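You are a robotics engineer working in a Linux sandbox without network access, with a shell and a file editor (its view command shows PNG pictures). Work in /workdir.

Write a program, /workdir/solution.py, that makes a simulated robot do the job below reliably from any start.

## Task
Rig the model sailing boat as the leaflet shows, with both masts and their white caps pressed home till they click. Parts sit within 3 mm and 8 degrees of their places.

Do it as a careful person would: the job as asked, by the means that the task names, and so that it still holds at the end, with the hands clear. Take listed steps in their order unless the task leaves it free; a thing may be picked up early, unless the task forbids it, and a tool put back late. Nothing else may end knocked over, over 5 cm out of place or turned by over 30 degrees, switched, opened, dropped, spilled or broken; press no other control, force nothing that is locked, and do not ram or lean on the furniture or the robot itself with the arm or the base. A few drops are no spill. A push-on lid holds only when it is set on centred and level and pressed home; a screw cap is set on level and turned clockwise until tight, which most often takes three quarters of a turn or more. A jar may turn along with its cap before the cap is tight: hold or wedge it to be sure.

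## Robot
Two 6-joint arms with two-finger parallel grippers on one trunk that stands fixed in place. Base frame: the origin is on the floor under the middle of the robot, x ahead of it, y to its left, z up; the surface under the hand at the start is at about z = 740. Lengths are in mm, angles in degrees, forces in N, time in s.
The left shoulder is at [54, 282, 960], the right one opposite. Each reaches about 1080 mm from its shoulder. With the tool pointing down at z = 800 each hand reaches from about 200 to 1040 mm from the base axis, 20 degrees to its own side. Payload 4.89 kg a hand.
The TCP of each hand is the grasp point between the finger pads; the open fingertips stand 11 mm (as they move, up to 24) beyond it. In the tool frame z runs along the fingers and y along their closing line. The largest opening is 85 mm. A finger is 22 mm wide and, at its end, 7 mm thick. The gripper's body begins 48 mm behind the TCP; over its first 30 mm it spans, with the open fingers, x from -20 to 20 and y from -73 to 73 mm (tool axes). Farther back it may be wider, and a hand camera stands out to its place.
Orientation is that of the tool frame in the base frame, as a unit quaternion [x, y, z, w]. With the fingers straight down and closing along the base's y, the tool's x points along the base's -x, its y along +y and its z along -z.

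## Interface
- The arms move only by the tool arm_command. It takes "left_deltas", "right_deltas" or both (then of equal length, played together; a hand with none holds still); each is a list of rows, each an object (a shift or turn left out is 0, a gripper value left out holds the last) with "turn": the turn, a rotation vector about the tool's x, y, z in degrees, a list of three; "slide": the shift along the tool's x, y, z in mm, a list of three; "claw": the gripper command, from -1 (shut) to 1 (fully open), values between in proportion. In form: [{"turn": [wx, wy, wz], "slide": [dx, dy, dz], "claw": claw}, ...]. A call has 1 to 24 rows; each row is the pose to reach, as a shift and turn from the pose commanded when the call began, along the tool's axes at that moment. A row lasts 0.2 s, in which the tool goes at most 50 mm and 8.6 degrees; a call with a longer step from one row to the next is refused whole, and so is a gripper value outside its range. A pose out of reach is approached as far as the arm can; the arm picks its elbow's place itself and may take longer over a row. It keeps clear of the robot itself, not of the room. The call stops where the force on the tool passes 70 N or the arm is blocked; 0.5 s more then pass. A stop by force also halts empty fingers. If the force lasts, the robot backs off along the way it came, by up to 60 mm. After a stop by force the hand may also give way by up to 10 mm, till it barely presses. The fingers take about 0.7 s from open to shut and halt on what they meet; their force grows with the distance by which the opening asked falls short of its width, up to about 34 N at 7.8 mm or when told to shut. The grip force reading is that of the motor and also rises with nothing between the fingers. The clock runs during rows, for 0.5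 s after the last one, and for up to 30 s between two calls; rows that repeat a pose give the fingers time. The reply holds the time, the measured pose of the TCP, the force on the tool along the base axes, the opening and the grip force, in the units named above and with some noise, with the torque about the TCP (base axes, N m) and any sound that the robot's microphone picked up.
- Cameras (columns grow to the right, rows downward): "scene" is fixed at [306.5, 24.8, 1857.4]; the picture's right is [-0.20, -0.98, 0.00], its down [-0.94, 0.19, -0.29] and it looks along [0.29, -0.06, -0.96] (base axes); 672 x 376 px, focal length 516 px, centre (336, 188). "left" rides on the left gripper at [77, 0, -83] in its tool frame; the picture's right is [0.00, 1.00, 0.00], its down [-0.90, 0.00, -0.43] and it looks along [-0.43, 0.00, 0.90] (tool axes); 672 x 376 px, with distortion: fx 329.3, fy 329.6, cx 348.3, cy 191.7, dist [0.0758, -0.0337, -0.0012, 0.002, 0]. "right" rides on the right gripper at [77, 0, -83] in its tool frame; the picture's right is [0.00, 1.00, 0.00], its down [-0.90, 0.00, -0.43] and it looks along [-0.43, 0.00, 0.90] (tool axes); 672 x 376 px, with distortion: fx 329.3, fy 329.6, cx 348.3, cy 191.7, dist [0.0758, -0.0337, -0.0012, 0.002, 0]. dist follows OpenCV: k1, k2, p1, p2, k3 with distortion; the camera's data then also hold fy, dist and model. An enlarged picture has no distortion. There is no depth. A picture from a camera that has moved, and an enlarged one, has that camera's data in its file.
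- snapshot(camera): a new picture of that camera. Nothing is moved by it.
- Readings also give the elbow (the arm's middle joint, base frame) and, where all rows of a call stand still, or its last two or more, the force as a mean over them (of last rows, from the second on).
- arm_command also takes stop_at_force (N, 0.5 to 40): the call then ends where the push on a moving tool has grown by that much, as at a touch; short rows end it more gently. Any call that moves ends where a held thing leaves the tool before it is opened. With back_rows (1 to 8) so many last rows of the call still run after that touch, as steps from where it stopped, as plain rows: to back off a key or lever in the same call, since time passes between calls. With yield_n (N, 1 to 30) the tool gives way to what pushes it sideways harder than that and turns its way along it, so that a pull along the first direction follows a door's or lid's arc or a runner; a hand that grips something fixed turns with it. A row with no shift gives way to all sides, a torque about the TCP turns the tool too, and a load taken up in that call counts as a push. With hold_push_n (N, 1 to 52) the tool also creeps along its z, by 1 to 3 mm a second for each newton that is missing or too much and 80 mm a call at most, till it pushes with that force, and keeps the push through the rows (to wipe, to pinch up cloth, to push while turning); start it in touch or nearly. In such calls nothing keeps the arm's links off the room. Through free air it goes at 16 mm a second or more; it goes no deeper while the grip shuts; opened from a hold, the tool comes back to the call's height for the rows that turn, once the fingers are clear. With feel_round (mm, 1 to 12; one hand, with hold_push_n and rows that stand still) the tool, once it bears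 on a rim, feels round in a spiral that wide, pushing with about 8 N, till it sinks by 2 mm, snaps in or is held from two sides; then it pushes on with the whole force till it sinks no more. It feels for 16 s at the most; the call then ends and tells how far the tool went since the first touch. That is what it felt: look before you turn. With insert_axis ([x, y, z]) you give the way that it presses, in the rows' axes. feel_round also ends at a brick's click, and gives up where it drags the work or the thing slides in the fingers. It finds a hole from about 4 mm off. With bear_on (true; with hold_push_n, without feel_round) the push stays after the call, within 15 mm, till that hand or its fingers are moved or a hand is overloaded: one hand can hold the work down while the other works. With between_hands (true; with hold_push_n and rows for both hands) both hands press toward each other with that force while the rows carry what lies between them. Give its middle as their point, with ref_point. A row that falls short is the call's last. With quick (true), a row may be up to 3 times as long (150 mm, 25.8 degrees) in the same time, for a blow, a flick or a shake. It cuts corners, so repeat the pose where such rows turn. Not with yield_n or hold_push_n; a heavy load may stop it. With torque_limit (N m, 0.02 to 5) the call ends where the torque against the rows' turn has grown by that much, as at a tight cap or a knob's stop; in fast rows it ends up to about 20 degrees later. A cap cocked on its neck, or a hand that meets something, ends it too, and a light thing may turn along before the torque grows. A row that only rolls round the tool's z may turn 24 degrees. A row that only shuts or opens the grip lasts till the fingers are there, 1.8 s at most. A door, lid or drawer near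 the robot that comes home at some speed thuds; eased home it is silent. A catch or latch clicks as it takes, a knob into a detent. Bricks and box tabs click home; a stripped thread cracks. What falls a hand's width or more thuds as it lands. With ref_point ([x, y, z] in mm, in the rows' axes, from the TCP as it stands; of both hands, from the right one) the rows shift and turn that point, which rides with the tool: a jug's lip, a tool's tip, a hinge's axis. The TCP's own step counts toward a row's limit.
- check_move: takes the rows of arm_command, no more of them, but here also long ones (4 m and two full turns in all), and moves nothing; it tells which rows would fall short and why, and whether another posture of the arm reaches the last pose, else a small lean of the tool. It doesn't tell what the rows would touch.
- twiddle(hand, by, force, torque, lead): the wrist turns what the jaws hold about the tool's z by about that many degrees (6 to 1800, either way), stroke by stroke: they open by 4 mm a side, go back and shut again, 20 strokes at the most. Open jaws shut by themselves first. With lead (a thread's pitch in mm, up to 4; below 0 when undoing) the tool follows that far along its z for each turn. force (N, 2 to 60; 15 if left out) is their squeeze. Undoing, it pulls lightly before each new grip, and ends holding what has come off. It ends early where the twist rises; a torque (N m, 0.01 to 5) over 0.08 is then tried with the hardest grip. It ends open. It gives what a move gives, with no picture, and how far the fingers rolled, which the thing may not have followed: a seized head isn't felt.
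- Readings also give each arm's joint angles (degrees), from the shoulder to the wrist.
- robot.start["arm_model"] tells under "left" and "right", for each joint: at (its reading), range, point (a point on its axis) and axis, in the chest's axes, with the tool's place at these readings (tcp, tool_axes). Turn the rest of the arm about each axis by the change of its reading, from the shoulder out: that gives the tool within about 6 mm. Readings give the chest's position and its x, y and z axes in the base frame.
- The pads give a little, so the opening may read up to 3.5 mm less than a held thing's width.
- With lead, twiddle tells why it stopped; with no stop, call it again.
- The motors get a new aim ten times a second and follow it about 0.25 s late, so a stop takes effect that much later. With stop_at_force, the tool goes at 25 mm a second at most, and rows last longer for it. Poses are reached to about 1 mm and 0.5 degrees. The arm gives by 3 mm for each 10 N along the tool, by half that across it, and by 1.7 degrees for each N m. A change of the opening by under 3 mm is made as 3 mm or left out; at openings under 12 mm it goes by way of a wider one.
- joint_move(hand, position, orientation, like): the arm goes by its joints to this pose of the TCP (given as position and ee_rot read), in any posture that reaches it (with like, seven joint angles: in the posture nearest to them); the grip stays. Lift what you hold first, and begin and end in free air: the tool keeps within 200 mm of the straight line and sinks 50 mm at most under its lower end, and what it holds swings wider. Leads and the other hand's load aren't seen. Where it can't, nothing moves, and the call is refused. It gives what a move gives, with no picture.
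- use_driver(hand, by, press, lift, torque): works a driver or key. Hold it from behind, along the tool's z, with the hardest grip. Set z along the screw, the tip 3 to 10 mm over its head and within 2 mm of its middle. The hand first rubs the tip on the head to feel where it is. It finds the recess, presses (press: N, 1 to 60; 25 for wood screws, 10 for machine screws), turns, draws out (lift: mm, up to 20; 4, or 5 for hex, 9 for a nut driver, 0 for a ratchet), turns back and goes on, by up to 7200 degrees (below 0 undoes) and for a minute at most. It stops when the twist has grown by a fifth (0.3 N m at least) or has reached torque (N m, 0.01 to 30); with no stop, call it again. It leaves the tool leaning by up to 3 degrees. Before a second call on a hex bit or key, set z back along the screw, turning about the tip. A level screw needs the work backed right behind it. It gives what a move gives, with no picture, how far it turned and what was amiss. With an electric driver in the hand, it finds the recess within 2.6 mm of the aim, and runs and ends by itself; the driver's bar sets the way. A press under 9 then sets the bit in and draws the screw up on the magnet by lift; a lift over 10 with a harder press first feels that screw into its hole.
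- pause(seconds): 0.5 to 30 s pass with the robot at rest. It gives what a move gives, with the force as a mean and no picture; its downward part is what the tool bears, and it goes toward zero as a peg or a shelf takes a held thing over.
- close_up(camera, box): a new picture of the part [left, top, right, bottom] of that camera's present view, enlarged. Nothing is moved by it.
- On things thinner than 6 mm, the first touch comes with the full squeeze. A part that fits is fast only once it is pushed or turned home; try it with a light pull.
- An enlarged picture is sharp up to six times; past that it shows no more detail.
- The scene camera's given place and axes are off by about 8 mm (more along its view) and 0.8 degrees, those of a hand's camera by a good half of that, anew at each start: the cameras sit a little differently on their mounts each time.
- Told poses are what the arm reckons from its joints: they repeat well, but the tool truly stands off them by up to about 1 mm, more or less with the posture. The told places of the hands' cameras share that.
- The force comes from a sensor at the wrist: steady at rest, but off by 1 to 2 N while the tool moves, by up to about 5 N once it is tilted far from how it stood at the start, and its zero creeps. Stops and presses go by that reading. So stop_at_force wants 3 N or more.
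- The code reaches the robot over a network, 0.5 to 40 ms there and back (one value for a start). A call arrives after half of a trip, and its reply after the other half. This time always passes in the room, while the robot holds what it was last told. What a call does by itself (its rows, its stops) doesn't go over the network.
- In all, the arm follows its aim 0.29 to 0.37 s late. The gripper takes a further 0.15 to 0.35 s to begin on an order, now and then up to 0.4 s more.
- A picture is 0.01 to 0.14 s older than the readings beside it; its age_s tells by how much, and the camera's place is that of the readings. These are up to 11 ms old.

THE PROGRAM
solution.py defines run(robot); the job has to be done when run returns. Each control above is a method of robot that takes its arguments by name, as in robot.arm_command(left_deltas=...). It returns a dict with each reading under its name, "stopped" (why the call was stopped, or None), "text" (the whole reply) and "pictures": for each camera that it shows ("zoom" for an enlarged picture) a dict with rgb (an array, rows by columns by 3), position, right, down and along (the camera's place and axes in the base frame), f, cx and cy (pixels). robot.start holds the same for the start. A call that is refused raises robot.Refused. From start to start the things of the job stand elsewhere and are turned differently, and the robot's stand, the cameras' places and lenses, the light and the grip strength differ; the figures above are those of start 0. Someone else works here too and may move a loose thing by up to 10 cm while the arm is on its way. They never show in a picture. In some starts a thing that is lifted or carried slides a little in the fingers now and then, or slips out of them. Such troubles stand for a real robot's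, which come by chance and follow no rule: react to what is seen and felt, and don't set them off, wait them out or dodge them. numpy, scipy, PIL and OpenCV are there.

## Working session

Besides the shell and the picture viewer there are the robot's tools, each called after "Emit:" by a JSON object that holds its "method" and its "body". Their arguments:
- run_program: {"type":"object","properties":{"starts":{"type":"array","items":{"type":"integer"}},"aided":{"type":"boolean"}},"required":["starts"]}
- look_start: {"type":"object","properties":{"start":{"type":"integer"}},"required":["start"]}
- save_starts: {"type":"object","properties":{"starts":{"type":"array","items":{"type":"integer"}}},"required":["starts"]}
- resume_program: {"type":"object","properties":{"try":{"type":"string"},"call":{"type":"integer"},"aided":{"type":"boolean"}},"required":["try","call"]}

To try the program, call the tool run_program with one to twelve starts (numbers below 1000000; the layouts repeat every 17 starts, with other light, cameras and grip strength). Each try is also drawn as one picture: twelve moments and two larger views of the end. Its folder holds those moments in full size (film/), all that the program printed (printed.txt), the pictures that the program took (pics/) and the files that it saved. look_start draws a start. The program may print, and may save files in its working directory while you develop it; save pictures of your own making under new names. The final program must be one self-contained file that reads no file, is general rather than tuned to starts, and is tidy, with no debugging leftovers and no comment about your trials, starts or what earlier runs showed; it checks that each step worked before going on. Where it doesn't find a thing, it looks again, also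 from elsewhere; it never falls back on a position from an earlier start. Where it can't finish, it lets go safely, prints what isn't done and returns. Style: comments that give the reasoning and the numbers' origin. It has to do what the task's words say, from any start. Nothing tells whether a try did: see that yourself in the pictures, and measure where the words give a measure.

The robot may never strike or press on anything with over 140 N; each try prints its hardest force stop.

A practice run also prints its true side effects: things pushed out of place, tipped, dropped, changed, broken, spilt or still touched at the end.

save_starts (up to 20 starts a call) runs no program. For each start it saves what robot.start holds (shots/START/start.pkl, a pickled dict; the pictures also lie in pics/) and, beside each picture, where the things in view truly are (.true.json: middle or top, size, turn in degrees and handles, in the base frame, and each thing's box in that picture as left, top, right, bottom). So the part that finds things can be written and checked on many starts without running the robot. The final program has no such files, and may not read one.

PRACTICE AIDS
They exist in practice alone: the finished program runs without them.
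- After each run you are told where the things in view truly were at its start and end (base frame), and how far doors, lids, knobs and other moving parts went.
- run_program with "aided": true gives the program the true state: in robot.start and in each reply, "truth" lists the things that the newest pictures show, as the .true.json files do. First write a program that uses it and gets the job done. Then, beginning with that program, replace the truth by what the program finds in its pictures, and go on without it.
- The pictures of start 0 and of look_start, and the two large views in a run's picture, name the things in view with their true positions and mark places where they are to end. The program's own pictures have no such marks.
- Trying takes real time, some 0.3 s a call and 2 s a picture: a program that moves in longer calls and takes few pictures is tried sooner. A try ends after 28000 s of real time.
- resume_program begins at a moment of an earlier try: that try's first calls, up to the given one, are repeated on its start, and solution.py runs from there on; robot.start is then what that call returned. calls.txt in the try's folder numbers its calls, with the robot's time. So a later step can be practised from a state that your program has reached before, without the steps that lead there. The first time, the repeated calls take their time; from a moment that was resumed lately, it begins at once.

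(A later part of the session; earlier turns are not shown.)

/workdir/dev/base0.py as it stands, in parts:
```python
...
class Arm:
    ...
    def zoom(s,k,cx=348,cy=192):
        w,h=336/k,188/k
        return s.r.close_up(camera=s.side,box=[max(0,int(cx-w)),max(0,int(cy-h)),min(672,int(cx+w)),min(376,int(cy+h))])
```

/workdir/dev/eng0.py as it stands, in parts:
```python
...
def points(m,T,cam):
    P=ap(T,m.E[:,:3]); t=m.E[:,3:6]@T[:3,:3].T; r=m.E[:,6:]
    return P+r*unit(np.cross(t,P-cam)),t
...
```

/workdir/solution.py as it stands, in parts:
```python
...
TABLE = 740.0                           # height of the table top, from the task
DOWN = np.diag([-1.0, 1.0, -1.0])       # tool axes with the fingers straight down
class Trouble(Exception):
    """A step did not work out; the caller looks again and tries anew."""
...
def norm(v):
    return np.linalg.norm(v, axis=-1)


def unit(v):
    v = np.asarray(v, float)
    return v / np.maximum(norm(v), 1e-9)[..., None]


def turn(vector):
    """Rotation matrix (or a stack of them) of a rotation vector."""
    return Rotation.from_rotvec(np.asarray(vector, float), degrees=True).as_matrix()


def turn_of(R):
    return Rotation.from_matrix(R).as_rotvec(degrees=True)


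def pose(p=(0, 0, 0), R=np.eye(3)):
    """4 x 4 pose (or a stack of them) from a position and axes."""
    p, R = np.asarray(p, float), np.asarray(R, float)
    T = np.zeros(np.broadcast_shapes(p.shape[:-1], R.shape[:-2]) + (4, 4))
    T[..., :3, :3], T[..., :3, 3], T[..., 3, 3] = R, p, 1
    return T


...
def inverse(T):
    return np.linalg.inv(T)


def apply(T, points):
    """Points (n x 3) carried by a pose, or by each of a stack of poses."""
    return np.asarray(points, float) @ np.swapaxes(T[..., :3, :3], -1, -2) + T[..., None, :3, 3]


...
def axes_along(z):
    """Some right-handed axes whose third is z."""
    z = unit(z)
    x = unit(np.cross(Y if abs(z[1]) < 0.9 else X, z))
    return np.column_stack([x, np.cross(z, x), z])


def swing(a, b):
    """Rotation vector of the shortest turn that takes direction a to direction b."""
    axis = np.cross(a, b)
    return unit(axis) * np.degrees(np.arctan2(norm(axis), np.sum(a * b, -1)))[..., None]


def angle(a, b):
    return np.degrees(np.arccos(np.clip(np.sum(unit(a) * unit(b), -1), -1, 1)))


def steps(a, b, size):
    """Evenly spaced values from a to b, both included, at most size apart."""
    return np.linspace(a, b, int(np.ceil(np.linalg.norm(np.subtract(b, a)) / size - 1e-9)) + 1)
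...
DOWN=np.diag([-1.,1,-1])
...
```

Emit:
{"method": "run_program", "body": {"starts": [1,7]}}

```text
start 1: the program ran to its end; ended at 38 s after 46 calls; force stops 0; side effects: none; picture: runs/009_start1/film.png
truly, at the start (base frame, mm): model boat hull middle [908.0, -16.0, 790.0], turned 94.0 degrees; hiking pole middle [751.0, -453.0, 763.0], turned 88.0 degrees; hiking pole middle [733.0, -418.0, 763.0], turned 90.0 degrees; hiking pole middle [733.0, -386.0, 763.0], turned 90.0 degrees; hiking pole middle [733.0, -354.0, 763.0], turned 90.0 degrees; hiking pole middle [733.0, -322.0, 763.0], turned 90.0 degrees; hiking pole middle [733.0, -290.0, 763.0], turned 90.0 degrees; thwart middle [687.0, -200.0, 761.0], turned 89.0 degrees; thwart middle [685.0, -145.0, 761.0], turned 90.0 degrees; thwart middle [685.0, -89.0, 761.0], turned 90.0 degrees; water keg middle [780.0, -146.0, 758.0], turned 173.0 degrees; water keg middle [763.0, 247.0, 758.0], turned -26.0 degrees; name board middle [685.0, 115.0, 764.0], turned 90.0 degrees; steering oar middle [930.0, 334.0, 782.0], turned 90.0 degrees; mainsail middle [595.0, 287.0, 746.0], turned -38.0 degrees; foresail middle [732.0, 414.0, 776.0], turned -171.0 degrees
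truly, at the end (base frame, mm): model boat hull middle [908.0, -16.0, 790.0], turned 94.0 degrees; hiking pole middle [751.0, -453.0, 763.0], turned 88.0 degrees; hiking pole middle [733.0, -418.0, 763.0], turned 90.0 degrees; hiking pole middle [733.0, -386.0, 763.0], turned 90.0 degrees; hiking pole middle [733.0, -354.0, 763.0], turned 90.0 degrees; hiking pole middle [733.0, -322.0, 763.0], turned 90.0 degrees; hiking pole middle [733.0, -290.0, 763.0], turned 90.0 degrees; thwart middle [687.0, -200.0, 761.0], turned 89.0 degrees; thwart middle [685.0, -145.0, 761.0], turned 90.0 degrees; thwart middle [685.0, -89.0, 761.0], turned 90.0 degrees; water keg middle [780.0, -146.0, 758.0], turned 173.0 degrees; water keg middle [763.0, 247.0, 758.0], turned -26.0 degrees; name board middle [685.0, 115.0, 764.0], turned 90.0 degrees; steering oar middle [930.0, 334.0, 782.0], turned 90.0 degrees; mainsail middle [595.0, 287.0, 746.0], turned -38.0 degrees; foresail middle [732.0, 414.0, 776.0], turned -171.0 degrees
right [0.1 0.1 0.5] None
right [-0.5  0.2 -0.8] None
right [ 0.3 -0.9 -0.7] None
right [-0.4  0.7  0.2] None
left [ 0.4  0.3 -1. ] None
left [0.  0.1 0.9] None
left [-0.5 -0.1  0.5] None
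left [-0.2 -0.4  0.2] None

start 7: the program ran to its end; ended at 38 s after 46 calls; force stops 0; side effects: none; picture: runs/009_start7/film.png
truly, at the start (base frame, mm): model boat hull middle [657.0, -71.0, 790.0], turned -93.0 degrees; hiking pole middle [836.0, 353.0, 763.0], turned -88.0 degrees; hiking pole middle [816.0, 318.0, 763.0], turned -90.0 degrees; hiking pole middle [816.0, 286.0, 763.0], turned -90.0 degrees; hiking pole middle [816.0, 254.0, 763.0], turned -90.0 degrees; hiking pole middle [816.0, 222.0, 763.0], turned -90.0 degrees; hiking pole middle [816.0, 190.0, 763.0], turned -90.0 degrees; thwart middle [865.0, 101.0, 761.0], turned -90.0 degrees; thwart middle [865.0, 45.0, 761.0], turned -90.0 degrees; thwart middle [865.0, -11.0, 761.0], turned -90.0 degrees; water keg middle [780.0, -26.0, 758.0], turned -51.0 degrees; water keg middle [879.0, -350.0, 758.0], turned -87.0 degrees; name board middle [865.0, -215.0, 764.0], turned -90.0 degrees; steering oar middle [620.0, -434.0, 782.0], turned -90.0 degrees; mainsail middle [871.0, -524.0, 776.0], turned 49.0 degrees; foresail middle [679.0, -437.0, 761.0], turned 10.0 degrees
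truly, at the end (base frame, mm): model boat hull middle [657.0, -71.0, 790.0], turned -93.0 degrees; hiking pole middle [836.0, 353.0, 763.0], turned -88.0 degrees; hiking pole middle [816.0, 318.0, 763.0], turned -90.0 degrees; hiking pole middle [816.0, 286.0, 763.0], turned -90.0 degrees; hiking pole middle [816.0, 254.0, 763.0], turned -90.0 degrees; hiking pole middle [816.0, 222.0, 763.0], turned -90.0 degrees; hiking pole middle [816.0, 190.0, 763.0], turned -90.0 degrees; thwart middle [865.0, 101.0, 761.0], turned -90.0 degrees; thwart middle [865.0, 45.0, 761.0], turned -90.0 degrees; thwart middle [865.0, -11.0, 761.0], turned -90.0 degrees; water keg middle [780.0, -26.0, 758.0], turned -51.0 degrees; water keg middle [879.0, -350.0, 758.0], turned -87.0 degrees; name board middle [865.0, -215.0, 764.0], turned -90.0 degrees; steering oar middle [620.0, -434.0, 782.0], turned -90.0 degrees; mainsail middle [871.0, -524.0, 776.0], turned 49.0 degrees; foresail middle [679.0, -437.0, 761.0], turned 10.0 degrees
right [-0.5 -0.7 -1.6] None
right [ 0.3  0.  -0.1] None
right [-1.1  0.4  1. ] None
right [-0.2 -0.1  0.7] None
left [ 0.4  0.8 -0.8] None
left [-0.2 -0.3 -0. ] None
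left [-1.1  0.1  1.3] None
left [ 0.1  0.6 -1. ] None
```

```bash
cd /workdir; ls runs/009_start1; ls -l --time-style=full-iso runs/009_start*/calls.txt runs/009_start*/pics/000_left.png runs/008_start6/calls.txt; python3 - <<'E'
import cv2,glob,numpy as np
rows=[]
for r in ('009_start1','009_start7'):
    F=sorted(glob.glob(f'runs/{r}/pics/*zoom.png')); A=[cv2.resize(cv2.imread(f),(224,125),interpolation=cv2.INTER_AREA) for f in F]
    Q=[np.vstack([np.hstack(A[i:i+2]),np.hstack(A[i+2:i+4])]) for i in range(0,32,4)]
    rows+=[np.hstack(Q[:4]),np.hstack(Q[4:])]
cv2.imwrite('/tmp/m.png',np.vstack(rows))
E
```

```text
calls.txt
film
film.png
pics
printed.txt
solution.py
views.pkl
-rw-r--r-- 1 agent agent   1282 1970-01-01 00:00:00.000000000 +0000 runs/008_start6/calls.txt
-rw-r--r-- 1 agent agent    903 1970-01-01 00:00:00.000000000 +0000 runs/009_start1/calls.txt
-rw-r--r-- 1 agent agent 361691 1970-01-01 00:00:00.000000000 +0000 runs/009_start1/pics/000_left.png
-rw-r--r-- 1 agent agent    903 1970-01-01 00:00:00.000000000 +0000 runs/009_start7/calls.txt
-rw-r--r-- 1 agent agent 316109 1970-01-01 00:00:00.000000000 +0000 runs/009_start7/pics/000_left.png
```

View /tmp/m.png

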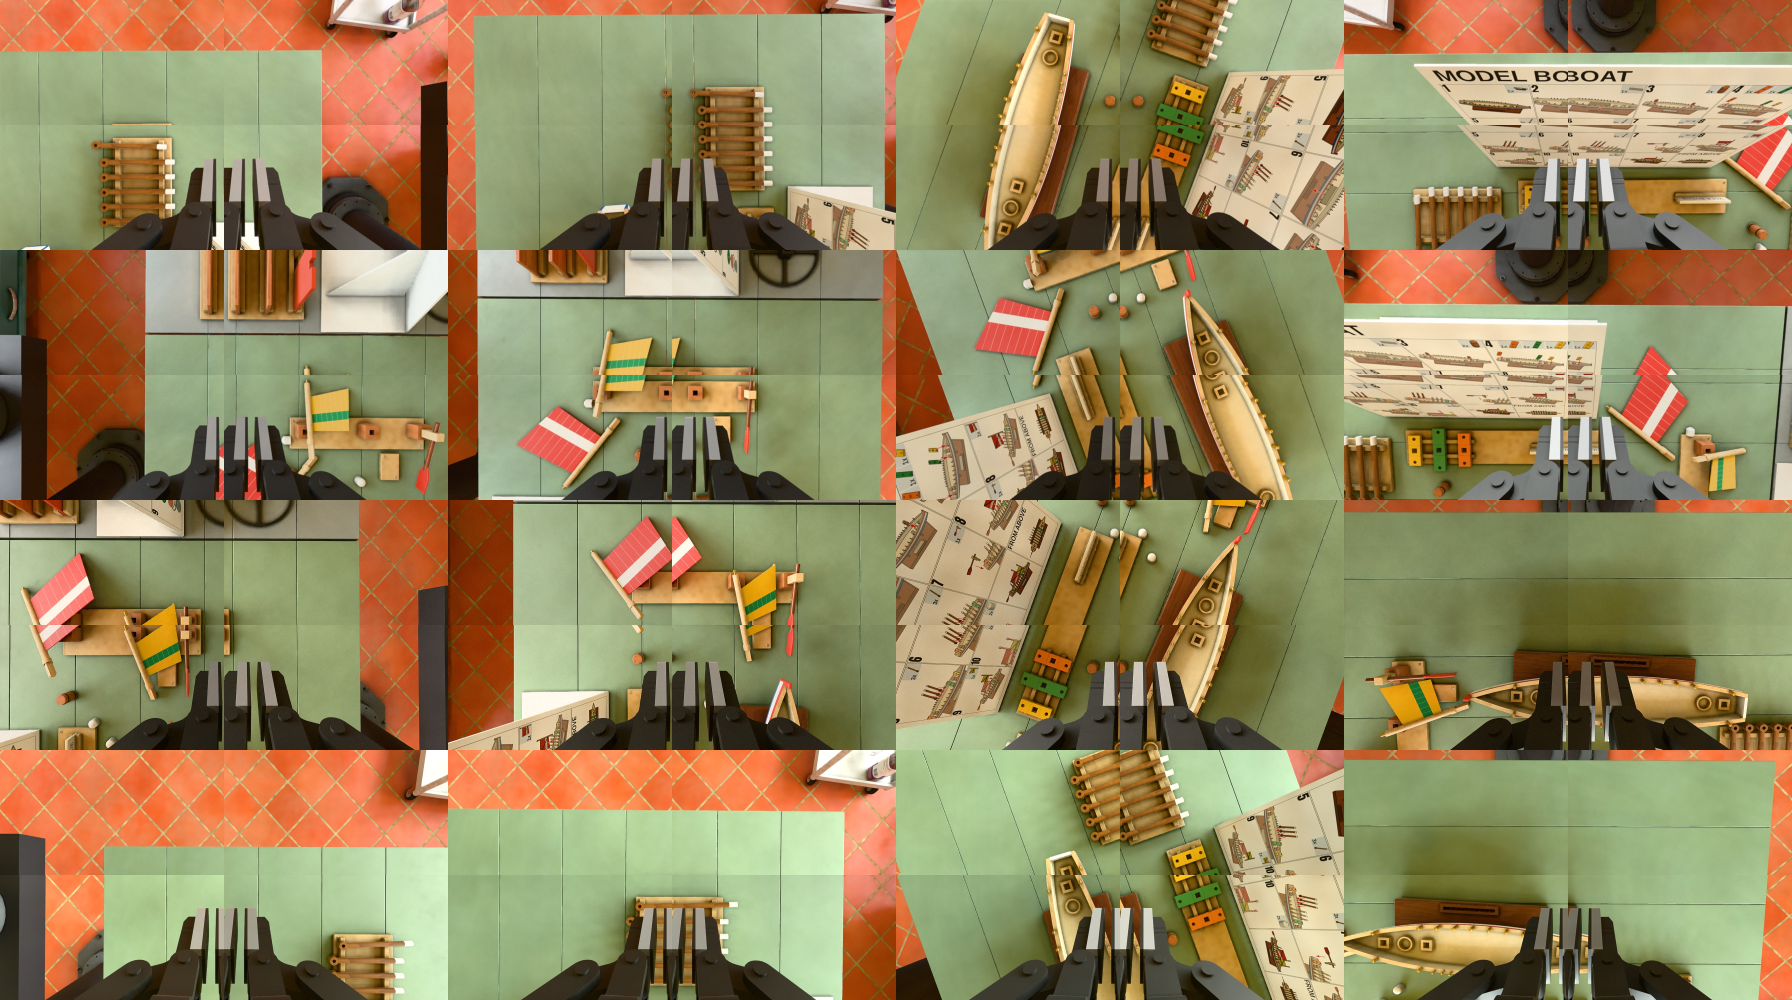

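```bash
cd /workdir; cat > src/b_models.py <<'E'


# ---------------------------------------------------------------------------- models
# All sizes below were measured in enlarged hand-camera pictures of the kit and the gripper.

class Solids:
    """Boxes and cylinders (axis along their z), for telling what hides or touches what."""

    def __init__(self, frames=(), halves=(), rounds=()):
        self.frames = np.array(frames, float).reshape(-1, 4, 4)
        self.halves = np.array(halves, float).reshape(-1, 3)
        self.rounds = np.array(rounds, bool)

    def __add__(self, other):
        return Solids(np.concatenate([self.frames, other.frames]),
                      np.concatenate([self.halves, other.halves]),
                      np.concatenate([self.rounds, other.rounds]))

    def __getitem__(self, keep):
        return Solids(self.frames[keep], self.halves[keep], self.rounds[keep])

    def at(self, T):
        return Solids(T @ self.frames, self.halves, self.rounds)

    def local(self, points):
        return (points[None] - self.frames[:, None, :3, 3]) @ self.frames[:, :3, :3]

    def corners(self):
        signs = np.array(list(itertools.product((-1, 1), repeat=3)))
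        return apply(self.frames, signs * self.halves[:, None])

    def gaps(self, points):
        """Distance from each solid to each point, below zero inside it."""
        q = self.local(points)
        d = abs(q) - self.halves[:, None]
        r = self.rounds
        d[r, :, 0] = np.hypot(q[r, :, 0], q[r, :, 1]) - self.halves[r, :1]
        d[r, :, 1] = -1e3
        return norm(np.maximum(d, 0)) + np.minimum(d.max(-1), 0)

    def hide(self, points, eye):
        """Which of the points one of the solids hides from the eye."""
        if not len(points):
            return np.zeros(0, bool)
        way = eye - points.mean(0)
        centres = self.frames[:, :3, 3] - points.mean(0)
        aside = norm(centres - np.clip(centres @ way / (way @ way), 0, 1)[:, None] * way)
        near = self[aside < norm(self.halves) + norm(points - points.mean(0)).max()]
        o = near.local(points)
        v = near.local(eye[None]) - o
        v[abs(v) < 1e-9] = 1e-9
        h = np.maximum(near.halves - 0.35, 0.05)[:, None]   # so a solid doesn't hide its own edges
        a, b = (-h - o) / v, (h - o) / v
        enter, leave = np.minimum(a, b).max(-1), np.maximum(a, b).min(-1)
        r = near.rounds
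        A, B = (v[r, :, :2] ** 2).sum(-1), (o[r, :, :2] * v[r, :, :2]).sum(-1)
        root = np.sqrt(np.maximum(B * B - A * ((o[r, :, :2] ** 2).sum(-1) - h[r, :, 0] ** 2), 0))
        enter[r], leave[r] = np.maximum(enter[r], (-B - root) / A), np.minimum(leave[r], (root - B) / A)
        return (np.minimum(leave, 1) > np.maximum(enter, 0) + 1e-6).any(0)


class Model:
    """A rigid thing as solids, edge samples for fitting, and colour probes for searching."""

    def __init__(self, spacing=3.0):
        self.spacing = spacing          # between edge samples, and between skin points
        self.solids = Solids()
        self.edges = np.zeros((0, 7))   # point, tangent and, for a rod's outline, signed radius
        self.probes = {}                # colour name -> points that show that colour
        self.skin = np.zeros((0, 3))    # points on the surface

    def trace(self, points, tangents, radius=0.0):
        rows = np.column_stack([points, np.broadcast_to(unit(tangents), np.shape(points)),
                                np.full(len(points), radius)])
        self.edges = np.vstack([self.edges, rows])

    def line(self, a, b, radius=0.0):
        a, b = np.asarray(a, float), np.asarray(b, float)
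        n = max(3, round(norm(b - a) / self.spacing))
        for r in {radius, -radius}:
            self.trace(a + np.linspace(0, 1, n + 2)[1:-1, None] * (b - a), b - a, r)

    def path(self, points):
        for a, b in zip(points, points[1:]):
            self.line(a, b)

    def rim(self, centre, length, width):
        signs = np.array([(1, 1, 0), (-1, 1, 0), (-1, -1, 0), (1, -1, 0), (1, 1, 0)])
        self.path(centre + signs * (length / 2, width / 2, 0))

    def circle(self, centre, radius, axis=Z):
        a = np.linspace(0, 2 * np.pi, max(8, round(2.8 * np.pi * radius / self.spacing)), endpoint=False)
        u, v, _ = axes_along(axis).T
        cos, sin = np.cos(a)[:, None], np.sin(a)[:, None]
        self.trace(centre + radius * (cos * u + sin * v), cos * v - sin * u)

    def box(self, centre, size, R=np.eye(3), edges="all"):
        """edges: "all", "upper" (it stands on something) or None."""
        T, half = pose(centre, R), np.array(size) / 2
        self.solids += Solids([T], [half], [False])
        for k, i, j in itertools.product(range(3), (-1, 1), (-1, 1)):
            a, b = np.roll([1, i, j], k) * half, np.roll([-1, i, j], k) * half
            if edges == "all" or edges == "upper" and max(a[2], b[2]) > 0:
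                self.line(*apply(T, [a, b]))
        grid = np.stack(np.meshgrid(*[steps(-h, h, self.spacing * 1.4) for h in half]), -1).reshape(-1, 3)
        self.skin = np.vstack([self.skin, apply(T, grid[(abs(grid) > half - 1e-6).any(1)])])

    def rod(self, a, b, radius, outline=True):
        a, b = np.asarray(a, float), np.asarray(b, float)
        R = axes_along(b - a)
        self.solids += Solids([pose((a + b) / 2, R)], [(radius, radius, norm(b - a) / 2)], [True])
        if outline:
            self.line(a, b, radius)
        around = np.linspace(0, 2 * np.pi, max(6, round(2 * radius)), endpoint=False)
        ring = radius * np.column_stack([np.cos(around), np.sin(around)]) @ R[:, :2].T
        hoops = (steps(a, b, self.spacing)[:, None] + ring).reshape(-1, 3)
        self.skin = np.vstack([self.skin, hoops, a + ring[::2] / 2, b + ring[::2] / 2])

    def link(self, a, b, depth, width):
        """A bar from a to b, both in a plane x = const or y = const; depth is across that plane."""
        a, b = np.asarray(a, float), np.asarray(b, float)
        across = X if a[0] == b[0] else Y
        R = np.column_stack([across, np.cross(unit(b - a), across), unit(b - a)])
        self.box((a + b) / 2, (depth, width, norm(b - a)), R, None)

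    def paint(self, colour, points):
        self.probes[colour] = np.vstack([self.probes.get(colour, np.zeros((0, 3))), points])


def patch(xs, ys, zs):
    return np.array(list(itertools.product(xs, ys, zs)), float)


# The hull's axes: origin on the table under the middle of its keel, x to the bow, y to port.
GUNWALE = 85.0
STATION = {"orange": -205.0, "green": 65.0, "yellow": 150.0}    # the thwarts, with the steps below
PIN_SPREAD = {"orange": 30.4, "green": 41.3, "yellow": 26.75}   # their pins, off the centre line
POLE_X = 30.0 - 32.0 * np.arange(6)                             # the poles' pins, from forward
RING_X = (-165.0, 108.0)
SLOT_Y = -67.2
SOLE, STAND = 62.0, 18.0                                        # floor of the hull, top of its stand


def half_beam(x):
    """Middle of the 8 mm wide gunwale."""
    return np.polyval(BEAM, x / 100)


BEAM = np.polyfit(np.array([-239, -179, -119, -59, 1, 61, 121, 181, 229]) / 100,
                  [23.75, 34.72, 42.03, 45.64, 45.68, 41.77, 32.92, 18.65, 2.9], 6)


def hull_model():
    m = Model(3.5)

    def pin(x, y, top, radius):
        m.rod((x, y, GUNWALE), (x, y, top - 1), radius)
        m.circle((x, y, top - 0.4 * radius), radius)
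        m.skin = np.vstack([m.skin, (x, y, top)])

    x, joints = steps(-235, 205, 6), steps(-242, 226, 20)
    for side in (1, -1):
        slope = side * (half_beam(x + 0.5) - half_beam(x - 0.5))
        for off in (4.04, -4.04):
            m.trace(np.column_stack([x, side * (half_beam(x) + off), GUNWALE + 0 * x]),
                    np.column_stack([1 + 0 * x, slope, 0 * x]))
        for a, b in itertools.pairwise([np.array([j, side * half_beam(j), GUNWALE - 13]) for j in joints]):
            along = unit(b - a)
            m.box((a + b) / 2, (norm(b - a), 7.4, 26), np.column_stack([along, np.cross(Z, along), Z]), None)
        for name, station in STATION.items():
            pin(station, side * PIN_SPREAD[name], 97.1, 3)
        for guide in POLE_X + side * 8.8:
            pin(guide, half_beam(guide), 97, 2)
    for a, b in itertools.pairwise(joints[::2]):
        m.box(((a + b) / 2, 0, SOLE - 10), (b - a, 2 * half_beam((a + b) / 2), 20), edges=None)
    m.box((-239, 0, 70), (6, 46, 30), edges=None)               # transom
    m.box((236, 0, 78), (14, 6, 44), edges=None)                # stem post
    for station in POLE_X:
        pin(station, -half_beam(station), 101.1, 3)
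    for station in STATION.values():
        m.box((station, 0, 67), (21.8, 21.8, 10), edges="upper")
        m.rim((station, 0, 72), 11.8, 11.8)
    for station in RING_X:
        m.rod((station, 0, SOLE), (station, 0, 71), 14.8, outline=False)
        m.circle((station, 0, 71), 14.8)
        m.circle((station, 0, 71), 11.65)
    m.box((0, SLOT_Y, 23.4), (126, 18, 10.8), edges="upper")
    m.rim((0, SLOT_Y, 28.8), 111.8, 7.3)
    m.spacing = 8
    m.box((0, -5.2, 8.7), (339, 149.6, 17.4), edges="upper")
    x = steps(-220, 200, 20)
    for side in (1, 0, -1):
        m.paint("wood", np.column_stack([x, side * half_beam(x) * 0.7, 75 + 0 * x]))
    m.paint("dark", patch(steps(-155, 155, 30), (-68, 58), [STAND]))
    m.paint("table", np.vstack([patch((-290, 280), (-30, 0, 30), [0]), patch((-210, 215), (-75, 75), [0]),
                                patch(steps(-150, 150, 50), (-105, 100), [0])]))
    return m


# The fixtures' axes: origin on the table under the middle of the tray, x toward the leaflet.
# Tray, pole rack and mast holder are screwed down, and the leaflet's easel stands behind them.
MAST_SOCKETS = ((5, -410), (-135, -410))
OAR_SOCKET = (-245, -410)
SOCKET_TOP, RAIL_TOP, PLATE_TOP = 40.0, 18.0, 8.0
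BOARD_REST = (0, -140)


def fixtures_model():
    m = Model(6)
    for x, y, length, width in ((0, 0, 80, 410), (-45, 345, 130, 200), (-123, -400, 294, 70), (-194, -325, 40, 60)):
        m.box((x, y, 3.8), (length, width, 7.6), edges="upper")
        m.paint("wood", patch(x + steps(-0.4 * length, 0.4 * length, 45), y + steps(-0.4 * width, 0.4 * width, 45), [8]))
    m.spacing = 3
    for x, y, length, width in ((17, 120, 8, 150), (-17, 120, 8, 150), (-95, 345, 8, 192), (0, 345, 8, 192),
                                (7, -140, 6.4, 108), (-7, -140, 6.4, 108)):
        m.box((x, y, 13), (length, width, 10), edges="upper")
    for x, y in MAST_SOCKETS + (OAR_SOCKET,):
        m.box((x, y, 24), (30, 30, 32), edges="upper")
        m.rim((x, y, SOCKET_TOP), 11, 11)
    m.paint("table", np.vstack([patch([-62], steps(-190, 200, 40), [0]), patch((-135, 45), steps(260, 440, 45), [0]),
                                patch(steps(-100, 20, 40), (225, 470), [0]), patch(steps(-250, 0, 50), [-465], [0]),
                                patch(steps(-140, 20, 40), (-335, -240), [0])]))
    return m


def easel_model():
    """The leaflet leans back by 45 degrees on a foot plate with one rib; the same axes."""
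    m = Model(8)
    m.box((194, 10, 114), (326, 426, 10), turn(-45 * Y), None)
    m.box((190, 10, 4), (230, 426, 8), edges=None)
    return m


def keg_model():
    m = Model(2)
    m.rod(-13 * Z, 13 * Z, 11)
    m.rod(-18 * Z, 18 * Z, 9.5, outline=False)
    for side in (Z, -Z):
        m.circle(18 * side, 9.5)
        m.circle(8.7 * side, 11.1)      # the black hoops
        m.circle(12.2 * side, 11.1)
    m.paint("brown", np.vstack([patch((-6, 0, 6), (-6, 0, 6), (-16, 0, 16))]))
    return m


def cap_model():
    """Origin in the middle of the open underside."""
    m = Model(1.5)
    m.rod(0 * Z, 14 * Z, 9)
    m.rod(0 * Z, 18 * Z, 6, outline=False)
    m.circle(0 * Z, 9)
    m.circle(14 * Z, 9)
    m.circle(0 * Z, 3.3)
    m.paint("white", patch((-5, 0, 5), (-5, 0, 5), (5, 13)))
    return m


def board_model():
    m = Model(2.5)
    m.box((0, 0, 0), (110, 6, 32))
    m.paint("wood", patch(steps(-50, 50, 12), [0], (-2, 13)))
    return m


def thwart_model(colour):
    m = Model(2.5)
    spread = PIN_SPREAD[colour]
    m.box((0, 0, 0), (25.9, 2 * spread + 15.9, 6.8))
    for z in (3.4, -3.4):
        m.rim((0, 0, z), 11.2, 11.2)
        for y in (spread, -spread):
            m.circle((0, y, z), 3.68)
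    m.paint(colour, patch((-10, 10), steps(-spread - 5, spread + 5, 10), [0]))
    return m


def pole_model():
    """Origin in the eye, y along the shaft."""
    m = Model(2.5)
    m.rod(-5.5 * Z, 5.5 * Z, 9)
    for z in (5.5, -5.5):
        m.circle(z * Z, 9)
        m.circle(z * Z, 3.68)
    m.rod(130 * Y, 148 * Y, 5.5)
    m.circle(130 * Y, 5.5, Y)
    m.circle(148 * Y, 5.5, Y)
    m.spacing = 4
    m.rod(9 * Y, 130 * Y, 5.35)
    m.paint("brown", np.vstack([patch((-2, 2), steps(12, 126, 12), [0]), patch((-6, 6), (-3, 3), [3])]))
    m.paint("white", patch((-2, 2), (134, 139, 144), [0]))
    return m


PEG, PEG_WIDTH = 28.0, 10.0             # the square foot of the masts and of the oar's post


def oar_model():
    """Origin under the post's shoulder, the blade toward -x."""
    m = Model(2.5)
    m.box((0, 0, 18), (15.7, 15.7, 36))
    m.box((0, 0, -PEG / 2), (PEG_WIDTH, PEG_WIDTH, PEG))
    loom = pose(22.2 * Z, turn(-13 * Y))
    m.rod(*apply(loom, [28 * X, -80 * X]), 4)
    m.circle(apply(loom, [28 * X])[0], 4, loom[:3, 0])
    m.box(apply(loom, [-108 * X])[0], (44, 2.6, 22), loom[:3, :3], None)
    outline = np.array([(-70, 0, 4), (-92, 0, 12), (-130, 0, 11), (-130, 0, -11), (-92, 0, -12), (-70, 0, -4)])
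    for y in (1.3, -1.3):
        m.path(apply(loom, outline + y * Y))
    m.paint("red", apply(loom, patch(steps(-126, -90, 9), [0], (-7, 0, 7))))
    m.paint("wood", patch((-4, 4), (-4, 4), (6, 32)))
    m.paint("dark", apply(loom, patch(list(steps(-66, -14, 9)) + [14, 24], [0], [0])))
    return m


SAIL_TURN = 210.0                       # from the bow to the sails, set by the masts' square feet
MAST_TOP = {"red": 165.0, "yellow": 135.5}      # shoulder to masthead; a 10 mm brass peg follows


def mast_model(colour):
    """Origin under the collar, z up the mast, x along the sail."""
    top = MAST_TOP[colour]
    tack, clew, peak, throat, stripe = {
        "red": ((6, 28), (124.8, 34), (145.2, 161.1), (6, 133.4), (49.4, 73.6, 67.4, 91.4)),
        "yellow": ((6, 28.5), (81.9, 34.4), (95.2, 131.8), (6, 104.3), (45.3, 63.9, 59.2, 77.6))}[colour]
    m = Model(3)
    m.box((0, 0, -PEG / 2), (PEG_WIDTH, PEG_WIDTH, PEG), turn(-SAIL_TURN * Z))
    m.rod(0 * Z, 11 * Z, 7.5)
    m.circle(0 * Z, 7.5)
    m.rod(13 * Z, top * Z, 6)
    m.circle(top * Z, 6)
    m.rod(top * Z, (top + 9.5) * Z, 2.9)
    m.circle((top + 10) * Z, 2)
    tack, clew, peak, throat = corners = np.insert(np.array([tack, clew, peak, throat]), 1, 0, axis=1)
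    m.rod((6, 3, 52), peak + 3 * Y, 2, outline=False)           # the sprit
    for t in steps(0.04, 0.96, 0.08):                           # the cloth, strip by strip
        m.link(tack + t * (throat - tack), clew + t * (peak - clew), 1.2, 0.08 * (peak - clew)[2])
    m.spacing = 4
    m.path(corners)
    for z0, z1 in (stripe[0::2], stripe[1::2]):
        m.line((6, 0, z0), (clew[0], 0, z1))
    for s in steps(0.08, 0.94, 0.17):
        foot, head = tack + s * (clew - tack), throat + s * (peak - throat)
        m.paint(colour, foot + np.array([0.07, 0.66, 0.8, 0.94])[:, None] * (head - foot))
        x = 6 + s * (clew[0] - 6)
        z = (1 - s) * np.mean(stripe[:2]) + s * np.mean(stripe[2:])
        m.paint("white" if colour == "red" else "green", patch([x], [0], (z - 5, z + 5)))
    m.paint("wood", patch([0], [0], steps(-22, top - 4, 14)))
    return m


def fingertip(opening):
    """How far the fingertips stand beyond the TCP; they swing on 57 mm links."""
    return np.sqrt(57.0 ** 2 - (opening / 2 - 4.9) ** 2) - 33.1


CAMERA = pose((77, 0, -83), np.column_stack([Y, turn(-25.5 * Y) @ -X, turn(-25.5 * Y) @ Z]))


def gripper_solids(opening):
    """The gripper in its tool axes; the two pads come first."""
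    m = Model(1e3)
    h, tip = opening / 2, fingertip(opening)
    for s in (1, -1):
        m.box((0, s * (h + 3.3), tip - 18.75), (22, 6.6, 37.5), edges=None)
    for s in (1, -1):
        m.box((0, s * (h + 9.7), tip - 24), (15, 6.6, 36), edges=None)
        m.box((0, s * (h + 8), tip - 46), (28, 15, 16), edges=None)
        knuckle = (0, s * (56 + 0.1 * opening), -62 - 0.33 * opening)
        m.link((0, s * (h + 22), tip - 45), knuckle, 28, 20)
        m.link((0, s * (h + 8), tip - 54), (0, s * 13, -80), 38, 14)
        m.link((0, s * 20, -84), np.add(knuckle, (0, 6 * s, -2)), 20, 20)
    m.box((0, 0, -60), (40, 52, 24), edges=None)
    m.box((0, 0, -86), (40, 82, 32), edges=None)
    m.rod(-99 * Z, -290 * Z, 39, outline=False)
    m.box((-45, 0, -102), (26, 30, 42), edges=None)             # cable plug
    m.box((83, 0, -100), (46, 38, 42), edges=None)              # camera, with room for its mount to vary
    m.link((36, 0, -124), (70, 0, -108), 16, 14)
    return m.solids
E
cat > src/d_arm.py <<'E'


# ---------------------------------------------------------------------------- arms

# Link lengths, as robot.start["arm_model"] gives them.
UPPER_ARM, FOREARM, WRIST_ASIDE, WRIST_AHEAD, WRIST_TO_TCP = 425.0, 392.2, 133.3, 99.7, 242.0
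REACH = 803.0               # shoulder to wrist; at 817 the elbow is straight
ROLL_LIMIT = 170.0          # the last joint stops at 175


def lean_and_yaw(R):
    """Tool axes as a lean of the fingers off the vertical (rotation vector) and a yaw."""
    lean = swing(-Z, R[:3, 2])
    x = turn(-lean) @ -R[:3, 0]
    return lean, np.degrees(np.arctan2(x[1], x[0]))


def tool_axes(lean, yaw):
    return turn(lean) @ turn(np.multiply.outer(yaw, Z)) @ DOWN


def wrap(degrees):
    return (degrees + 180) % 360 - 180


class Arm:
    """One arm: its readings, its inverse kinematics and its basic moves."""

    def __init__(self, robot, side):
        self.robot, self.side = robot, side
        self.sign = 1 if side == "left" else -1
        self.base = np.add(robot.start["chest position"], robot.start["arm_model"][side]["point"][0])
        self.camera_error = np.eye(4)   # true camera in the told camera's axes, found by calibration
        self.read(robot.start)
        self.mount = inverse(self.tool) @ told_camera(robot.start["pictures"][side])
        self.home = pose((380, self.sign * 560, 1150), tool_axes(0 * Z, self.sign * 20))

    def read(self, reply):
        self.tool = pose(reply[self.side + "_position"], Rotation.from_quat(reply[self.side + "_ee_rot"]).as_matrix())
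        self.force = np.array(reply[self.side + "_contact_force"], float)
        self.opening = max(0.0, reply[self.side + "_opening"])
        return reply

    def posture(self, tools):
        """Elbow-up solution for tool poses: shoulder-to-wrist stretch, wrist roll, and the joints' places."""
        z = tools[..., :3, 2]
        hub = tools[..., :3, 3] - WRIST_TO_TCP * z - self.base
        radius = np.maximum(norm(hub[..., :2]), WRIST_ASIDE + 1)
        pan = np.arctan2(hub[..., 1], hub[..., 0]) + self.sign * np.arcsin(WRIST_ASIDE / radius)
        across = np.stack([-np.sin(pan), np.cos(pan), 0 * pan], -1)
        ahead = unit(np.cross(z, across))
        bend = hub - WRIST_AHEAD * ahead
        wrist = bend + self.sign * WRIST_ASIDE * across
        stretch = norm(wrist)
        along = np.minimum((stretch ** 2 + UPPER_ARM ** 2 - FOREARM ** 2) / (2 * stretch), UPPER_ARM)[..., None]
        elbow = along * unit(wrist) + np.sqrt(UPPER_ARM ** 2 - along ** 2) * np.cross(unit(wrist), across)
        roll = np.degrees(np.arctan2(np.sum(tools[..., :3, 1] * ahead, -1), -np.sum(tools[..., :3, 0] * ahead, -1)))
        # The wrist locks up when the fingers point along the elbow's axis, and the gripper meets the
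        # forearm when they point back at it; both count as out of reach.
        awkward = (abs(np.sum(z * across, -1)) > 0.93) | (np.sum(z * unit(wrist - elbow), -1) < -0.55) | (stretch < 230)
        return np.where(awkward, 1e3, stretch), roll, self.base + np.stack([elbow, wrist, bend, hub], -2)

    def reaches(self, tools, spare=0.0):
        stretch, roll, _ = self.posture(tools)
        return (stretch < REACH - spare) & (abs(roll) < ROLL_LIMIT - spare / 3)

    def send(self, tools, claw=None, **options):
        """One call through the given tool poses, which are taken relative to where the tool is."""
        relative = inverse(self.tool) @ np.asarray(tools)
        rows = [{"slide": T[:3, 3].tolist(), "turn": turn_of(T[:3, :3]).tolist()} for T in relative]
        if claw is not None:
            rows[0]["claw"] = float(claw)
        return self.read(self.robot.arm_command(**{self.side + "_deltas": rows}, **options))

    def between(self, a, b, step, turn_step=7.5):
        """Tool poses from a (left out) to b: straight, and rolling the way the wrist can."""
        (lean0, yaw0), (lean1, yaw1) = lean_and_yaw(a), lean_and_yaw(b)
        if angle(a[:3, 0], b[:3, 0]) + angle(a[:3, 2], b[:3, 2]) < 20:
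            spin = wrap(yaw1 - yaw0)
        else:
            roll = self.posture(b)[1] - self.posture(a)[1]
            spin = roll + wrap(yaw1 - yaw0 - roll)
        n = int(np.ceil(max(norm(b[:3, 3] - a[:3, 3]) / step, (abs(spin) + norm(lean1 - lean0)) / turn_step, 1)))
        t = np.arange(1, n + 1) / n
        return pose(a[:3, 3] + np.outer(t, b[:3, 3] - a[:3, 3]),
                    tool_axes(lean0 + np.outer(t, lean1 - lean0), yaw0 + t * spin))

    def move(self, *goals, step=45.0, opening=None):
        """Go through free air by straight legs; a row is repeated at each corner so it isn't cut."""
        rows, at = [], self.tool
        for goal in goals:
            rows += list(self.between(at, goal, step)) + [goal]
            at = goal
        while rows:
            # A call's rows are turns from its first pose, so they must stay short of a half turn.
            count = min(len(rows), 22)
            reply = self.send(rows[:count], None if opening is None else claw_for(opening))
            rows = rows[count:]
            if reply["stopped"]:
                raise Trouble(f"the {self.side} arm was stopped on its way")
        if norm(self.tool[:3, 3] - goals[-1][:3, 3]) > 6:
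            raise Trouble(f"the {self.side} arm fell short of its goal")


def claw_for(opening):
    return np.clip(opening / 42.6 - 1, -1, 1)


def told_camera(picture):
    u, _, vt = np.linalg.svd(np.column_stack([picture[k] for k in ("right", "down", "along")]))
    return pose(picture["position"], u @ vt)
E
cat > dev/survey1.py <<'E'
import pickle
def run(robot):
    A=[Arm(robot,s) for s in ('left','right')]; out=[]
    def shoot(a,box):
        p=robot.close_up(camera=a.side,box=box)['pictures']['zoom']
        out.append(dict({k:v for k,v in p.items() if k!='rgb'},side=a.side,tool=a.tool,opening=a.opening,mount=a.mount))
    for a in A:
        a.move(pose([*a.tool[:2,3],1130],a.tool[:3,:3]),a.home,opening=85)
    for a in A:
        for x,y in ((620,580),(820,450),(600,320),(800,190),(640,60)):
            eye=np.array([x,a.sign*y,1220]); aim=np.array([710+(x-710)*.6,a.sign*y,TABLE])
            R=turn(swing(-Z,unit(aim-eye)))@turn(-a.sign*90*Z)@turn(15*Y)@DOWN
            T=pose(eye-R@CAMERA[:3,3],R); print(np.round(a.posture(T)[:2]),end='')
            a.move(T)
            for box in ([0,30,356,229],[316,30,672,229]): shoot(a,box)
        print(a.posture(a.tool)[1:], {k:v for k,v in robot.pause(seconds=.5).items() if a.side+'_e' in k or a.side+'_j' in k})
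        a.move(a.home)
    pickle.dump(out,open('views.pkl','wb'))
E
cat src/a_*.py src/b_*.py src/d_*.py dev/survey1.py > solution.py; python3 -c "
exec(open('solution.py').read())
import time;t=time.time()
for m in (hull_model(),fixtures_model(),easel_model(),keg_model(),cap_model(),board_model(),thwart_model('green'),pole_model(),oar_model(),mast_model('red')): print(len(m.edges),len(m.skin),len(m.solids.frames),{k:len(v) for k,v in m.probes.items()})
print(time.time()-t, half_beam(POLE_X), CAMERA, gripper_solids(10).halves.shape)"
```

```text
1222 13778 93 {'wood': 66, 'dark': 24, 'table': 24}
1484 6180 13 {'wood': 74, 'table': 45}
0 4240 2 {}
306 711 2 {'brown': 27}
143 384 2 {'white': 18}
240 810 1 {'wood': 20}
292 614 1 {'green': 22}
210 601 3 {'brown': 26, 'white': 6}
394 980 4 {'red': 15, 'wood': 8, 'dark': 9}
381 4609 18 {'red': 28, 'white': 14, 'wood': 15}
0.05194687843322754 [44.31649526 45.78695379 46.12993025 45.41778618 43.68733227 40.9431428 ] [[  0.          -0.90258528  -0.4305111   77.        ]
 [  1.           0.           0.           0.        ]
 [  0.          -0.4305111    0.90258528 -83.        ]
 [  0.           0.           0.           1.        ]] (18, 3)
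```

Emit:
{"method": "run_program", "body": {"starts": [17]}}

```text
start 17: the program crashed; ended at 13 s after 4 calls; force stops 0; side effects: none; picture: runs/010_start17/film.png
truly, at the start (base frame, mm): model boat hull middle [575.0, -16.0, 790.0], turned -90.0 degrees; hiking pole middle [716.0, 400.0, 763.0], turned -90.0 degrees; hiking pole middle [716.0, 368.0, 763.0], turned -90.0 degrees; hiking pole middle [716.0, 336.0, 763.0], turned -90.0 degrees; hiking pole middle [716.0, 304.0, 763.0], turned -90.0 degrees; hiking pole middle [716.0, 272.0, 763.0], turned -90.0 degrees; hiking pole middle [716.0, 240.0, 763.0], turned -90.0 degrees; thwart middle [763.0, 146.0, 761.0], turned -85.0 degrees; thwart middle [765.0, 95.0, 761.0], turned -90.0 degrees; thwart middle [762.0, 47.0, 761.0], turned -91.0 degrees; water keg middle [693.0, -142.0, 751.0], turned 88.0 degrees; water keg middle [726.0, -213.0, 766.0], turned 154.0 degrees; name board middle [765.0, -165.0, 764.0], turned -90.0 degrees; steering oar middle [520.0, -384.0, 782.0], turned -90.0 degrees; mainsail middle [777.0, -371.0, 750.0], turned 179.0 degrees; foresail middle [606.0, -395.0, 837.0], turned -90.0 degrees
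truly, at the end (base frame, mm): model boat hull middle [575.0, -16.0, 790.0], turned -90.0 degrees; hiking pole middle [716.0, 400.0, 763.0], turned -90.0 degrees; hiking pole middle [716.0, 368.0, 763.0], turned -90.0 degrees; hiking pole middle [716.0, 336.0, 763.0], turned -90.0 degrees; hiking pole middle [716.0, 304.0, 763.0], turned -90.0 degrees; hiking pole middle [716.0, 272.0, 763.0], turned -90.0 degrees; hiking pole middle [716.0, 240.0, 763.0], turned -90.0 degrees; thwart middle [763.0, 146.0, 761.0], turned -85.0 degrees; thwart middle [765.0, 95.0, 761.0], turned -90.0 degrees; thwart middle [762.0, 47.0, 761.0], turned -91.0 degrees; water keg middle [693.0, -142.0, 751.0], turned 88.0 degrees; water keg middle [726.0, -213.0, 766.0], turned 154.0 degrees; name board middle [765.0, -165.0, 764.0], turned -90.0 degrees; steering oar middle [520.0, -384.0, 782.0], turned -90.0 degrees; mainsail middle [777.0, -371.0, 750.0], turned 179.0 degrees; foresail middle [606.0, -395.0, 837.0], turned -90.0 degrees
[578. 109.]Traceback (most recent call last):
  File "<frozen runpy>", line 203, in _run_module_as_main
  File "<frozen runpy>", line 88, in _run_code
  File "solution.py", line 590, in run
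    a.move(T)
    ~~~~~~^^^
  File "solution.py", line 567, in move
    raise Trouble(f"the {self.side} arm fell short of its goal")
<run_path>.Trouble: the left arm fell short of its goal
```

```bash
cd /workdir && ls && cat runs/010_start17/calls.txt && cat runs/010_start17/printed.txt
```

```text
dev
pics
runs
shots
solution.py
src
start0
1 3.1 s arm_command
2 6.6 s arm_command
3 11.8 s arm_command
4 13.5 s arm_command
[578. 109.]Traceback (most recent call last):
  File "<frozen runpy>", line 203, in _run_module_as_main
  File "<frozen runpy>", line 88, in _run_code
  File "solution.py", line 590, in run
    a.move(T)
    ~~~~~~^^^
  File "solution.py", line 567, in move
    raise Trouble(f"the {self.side} arm fell short of its goal")
<run_path>.Trouble: the left arm fell short of its goal
```

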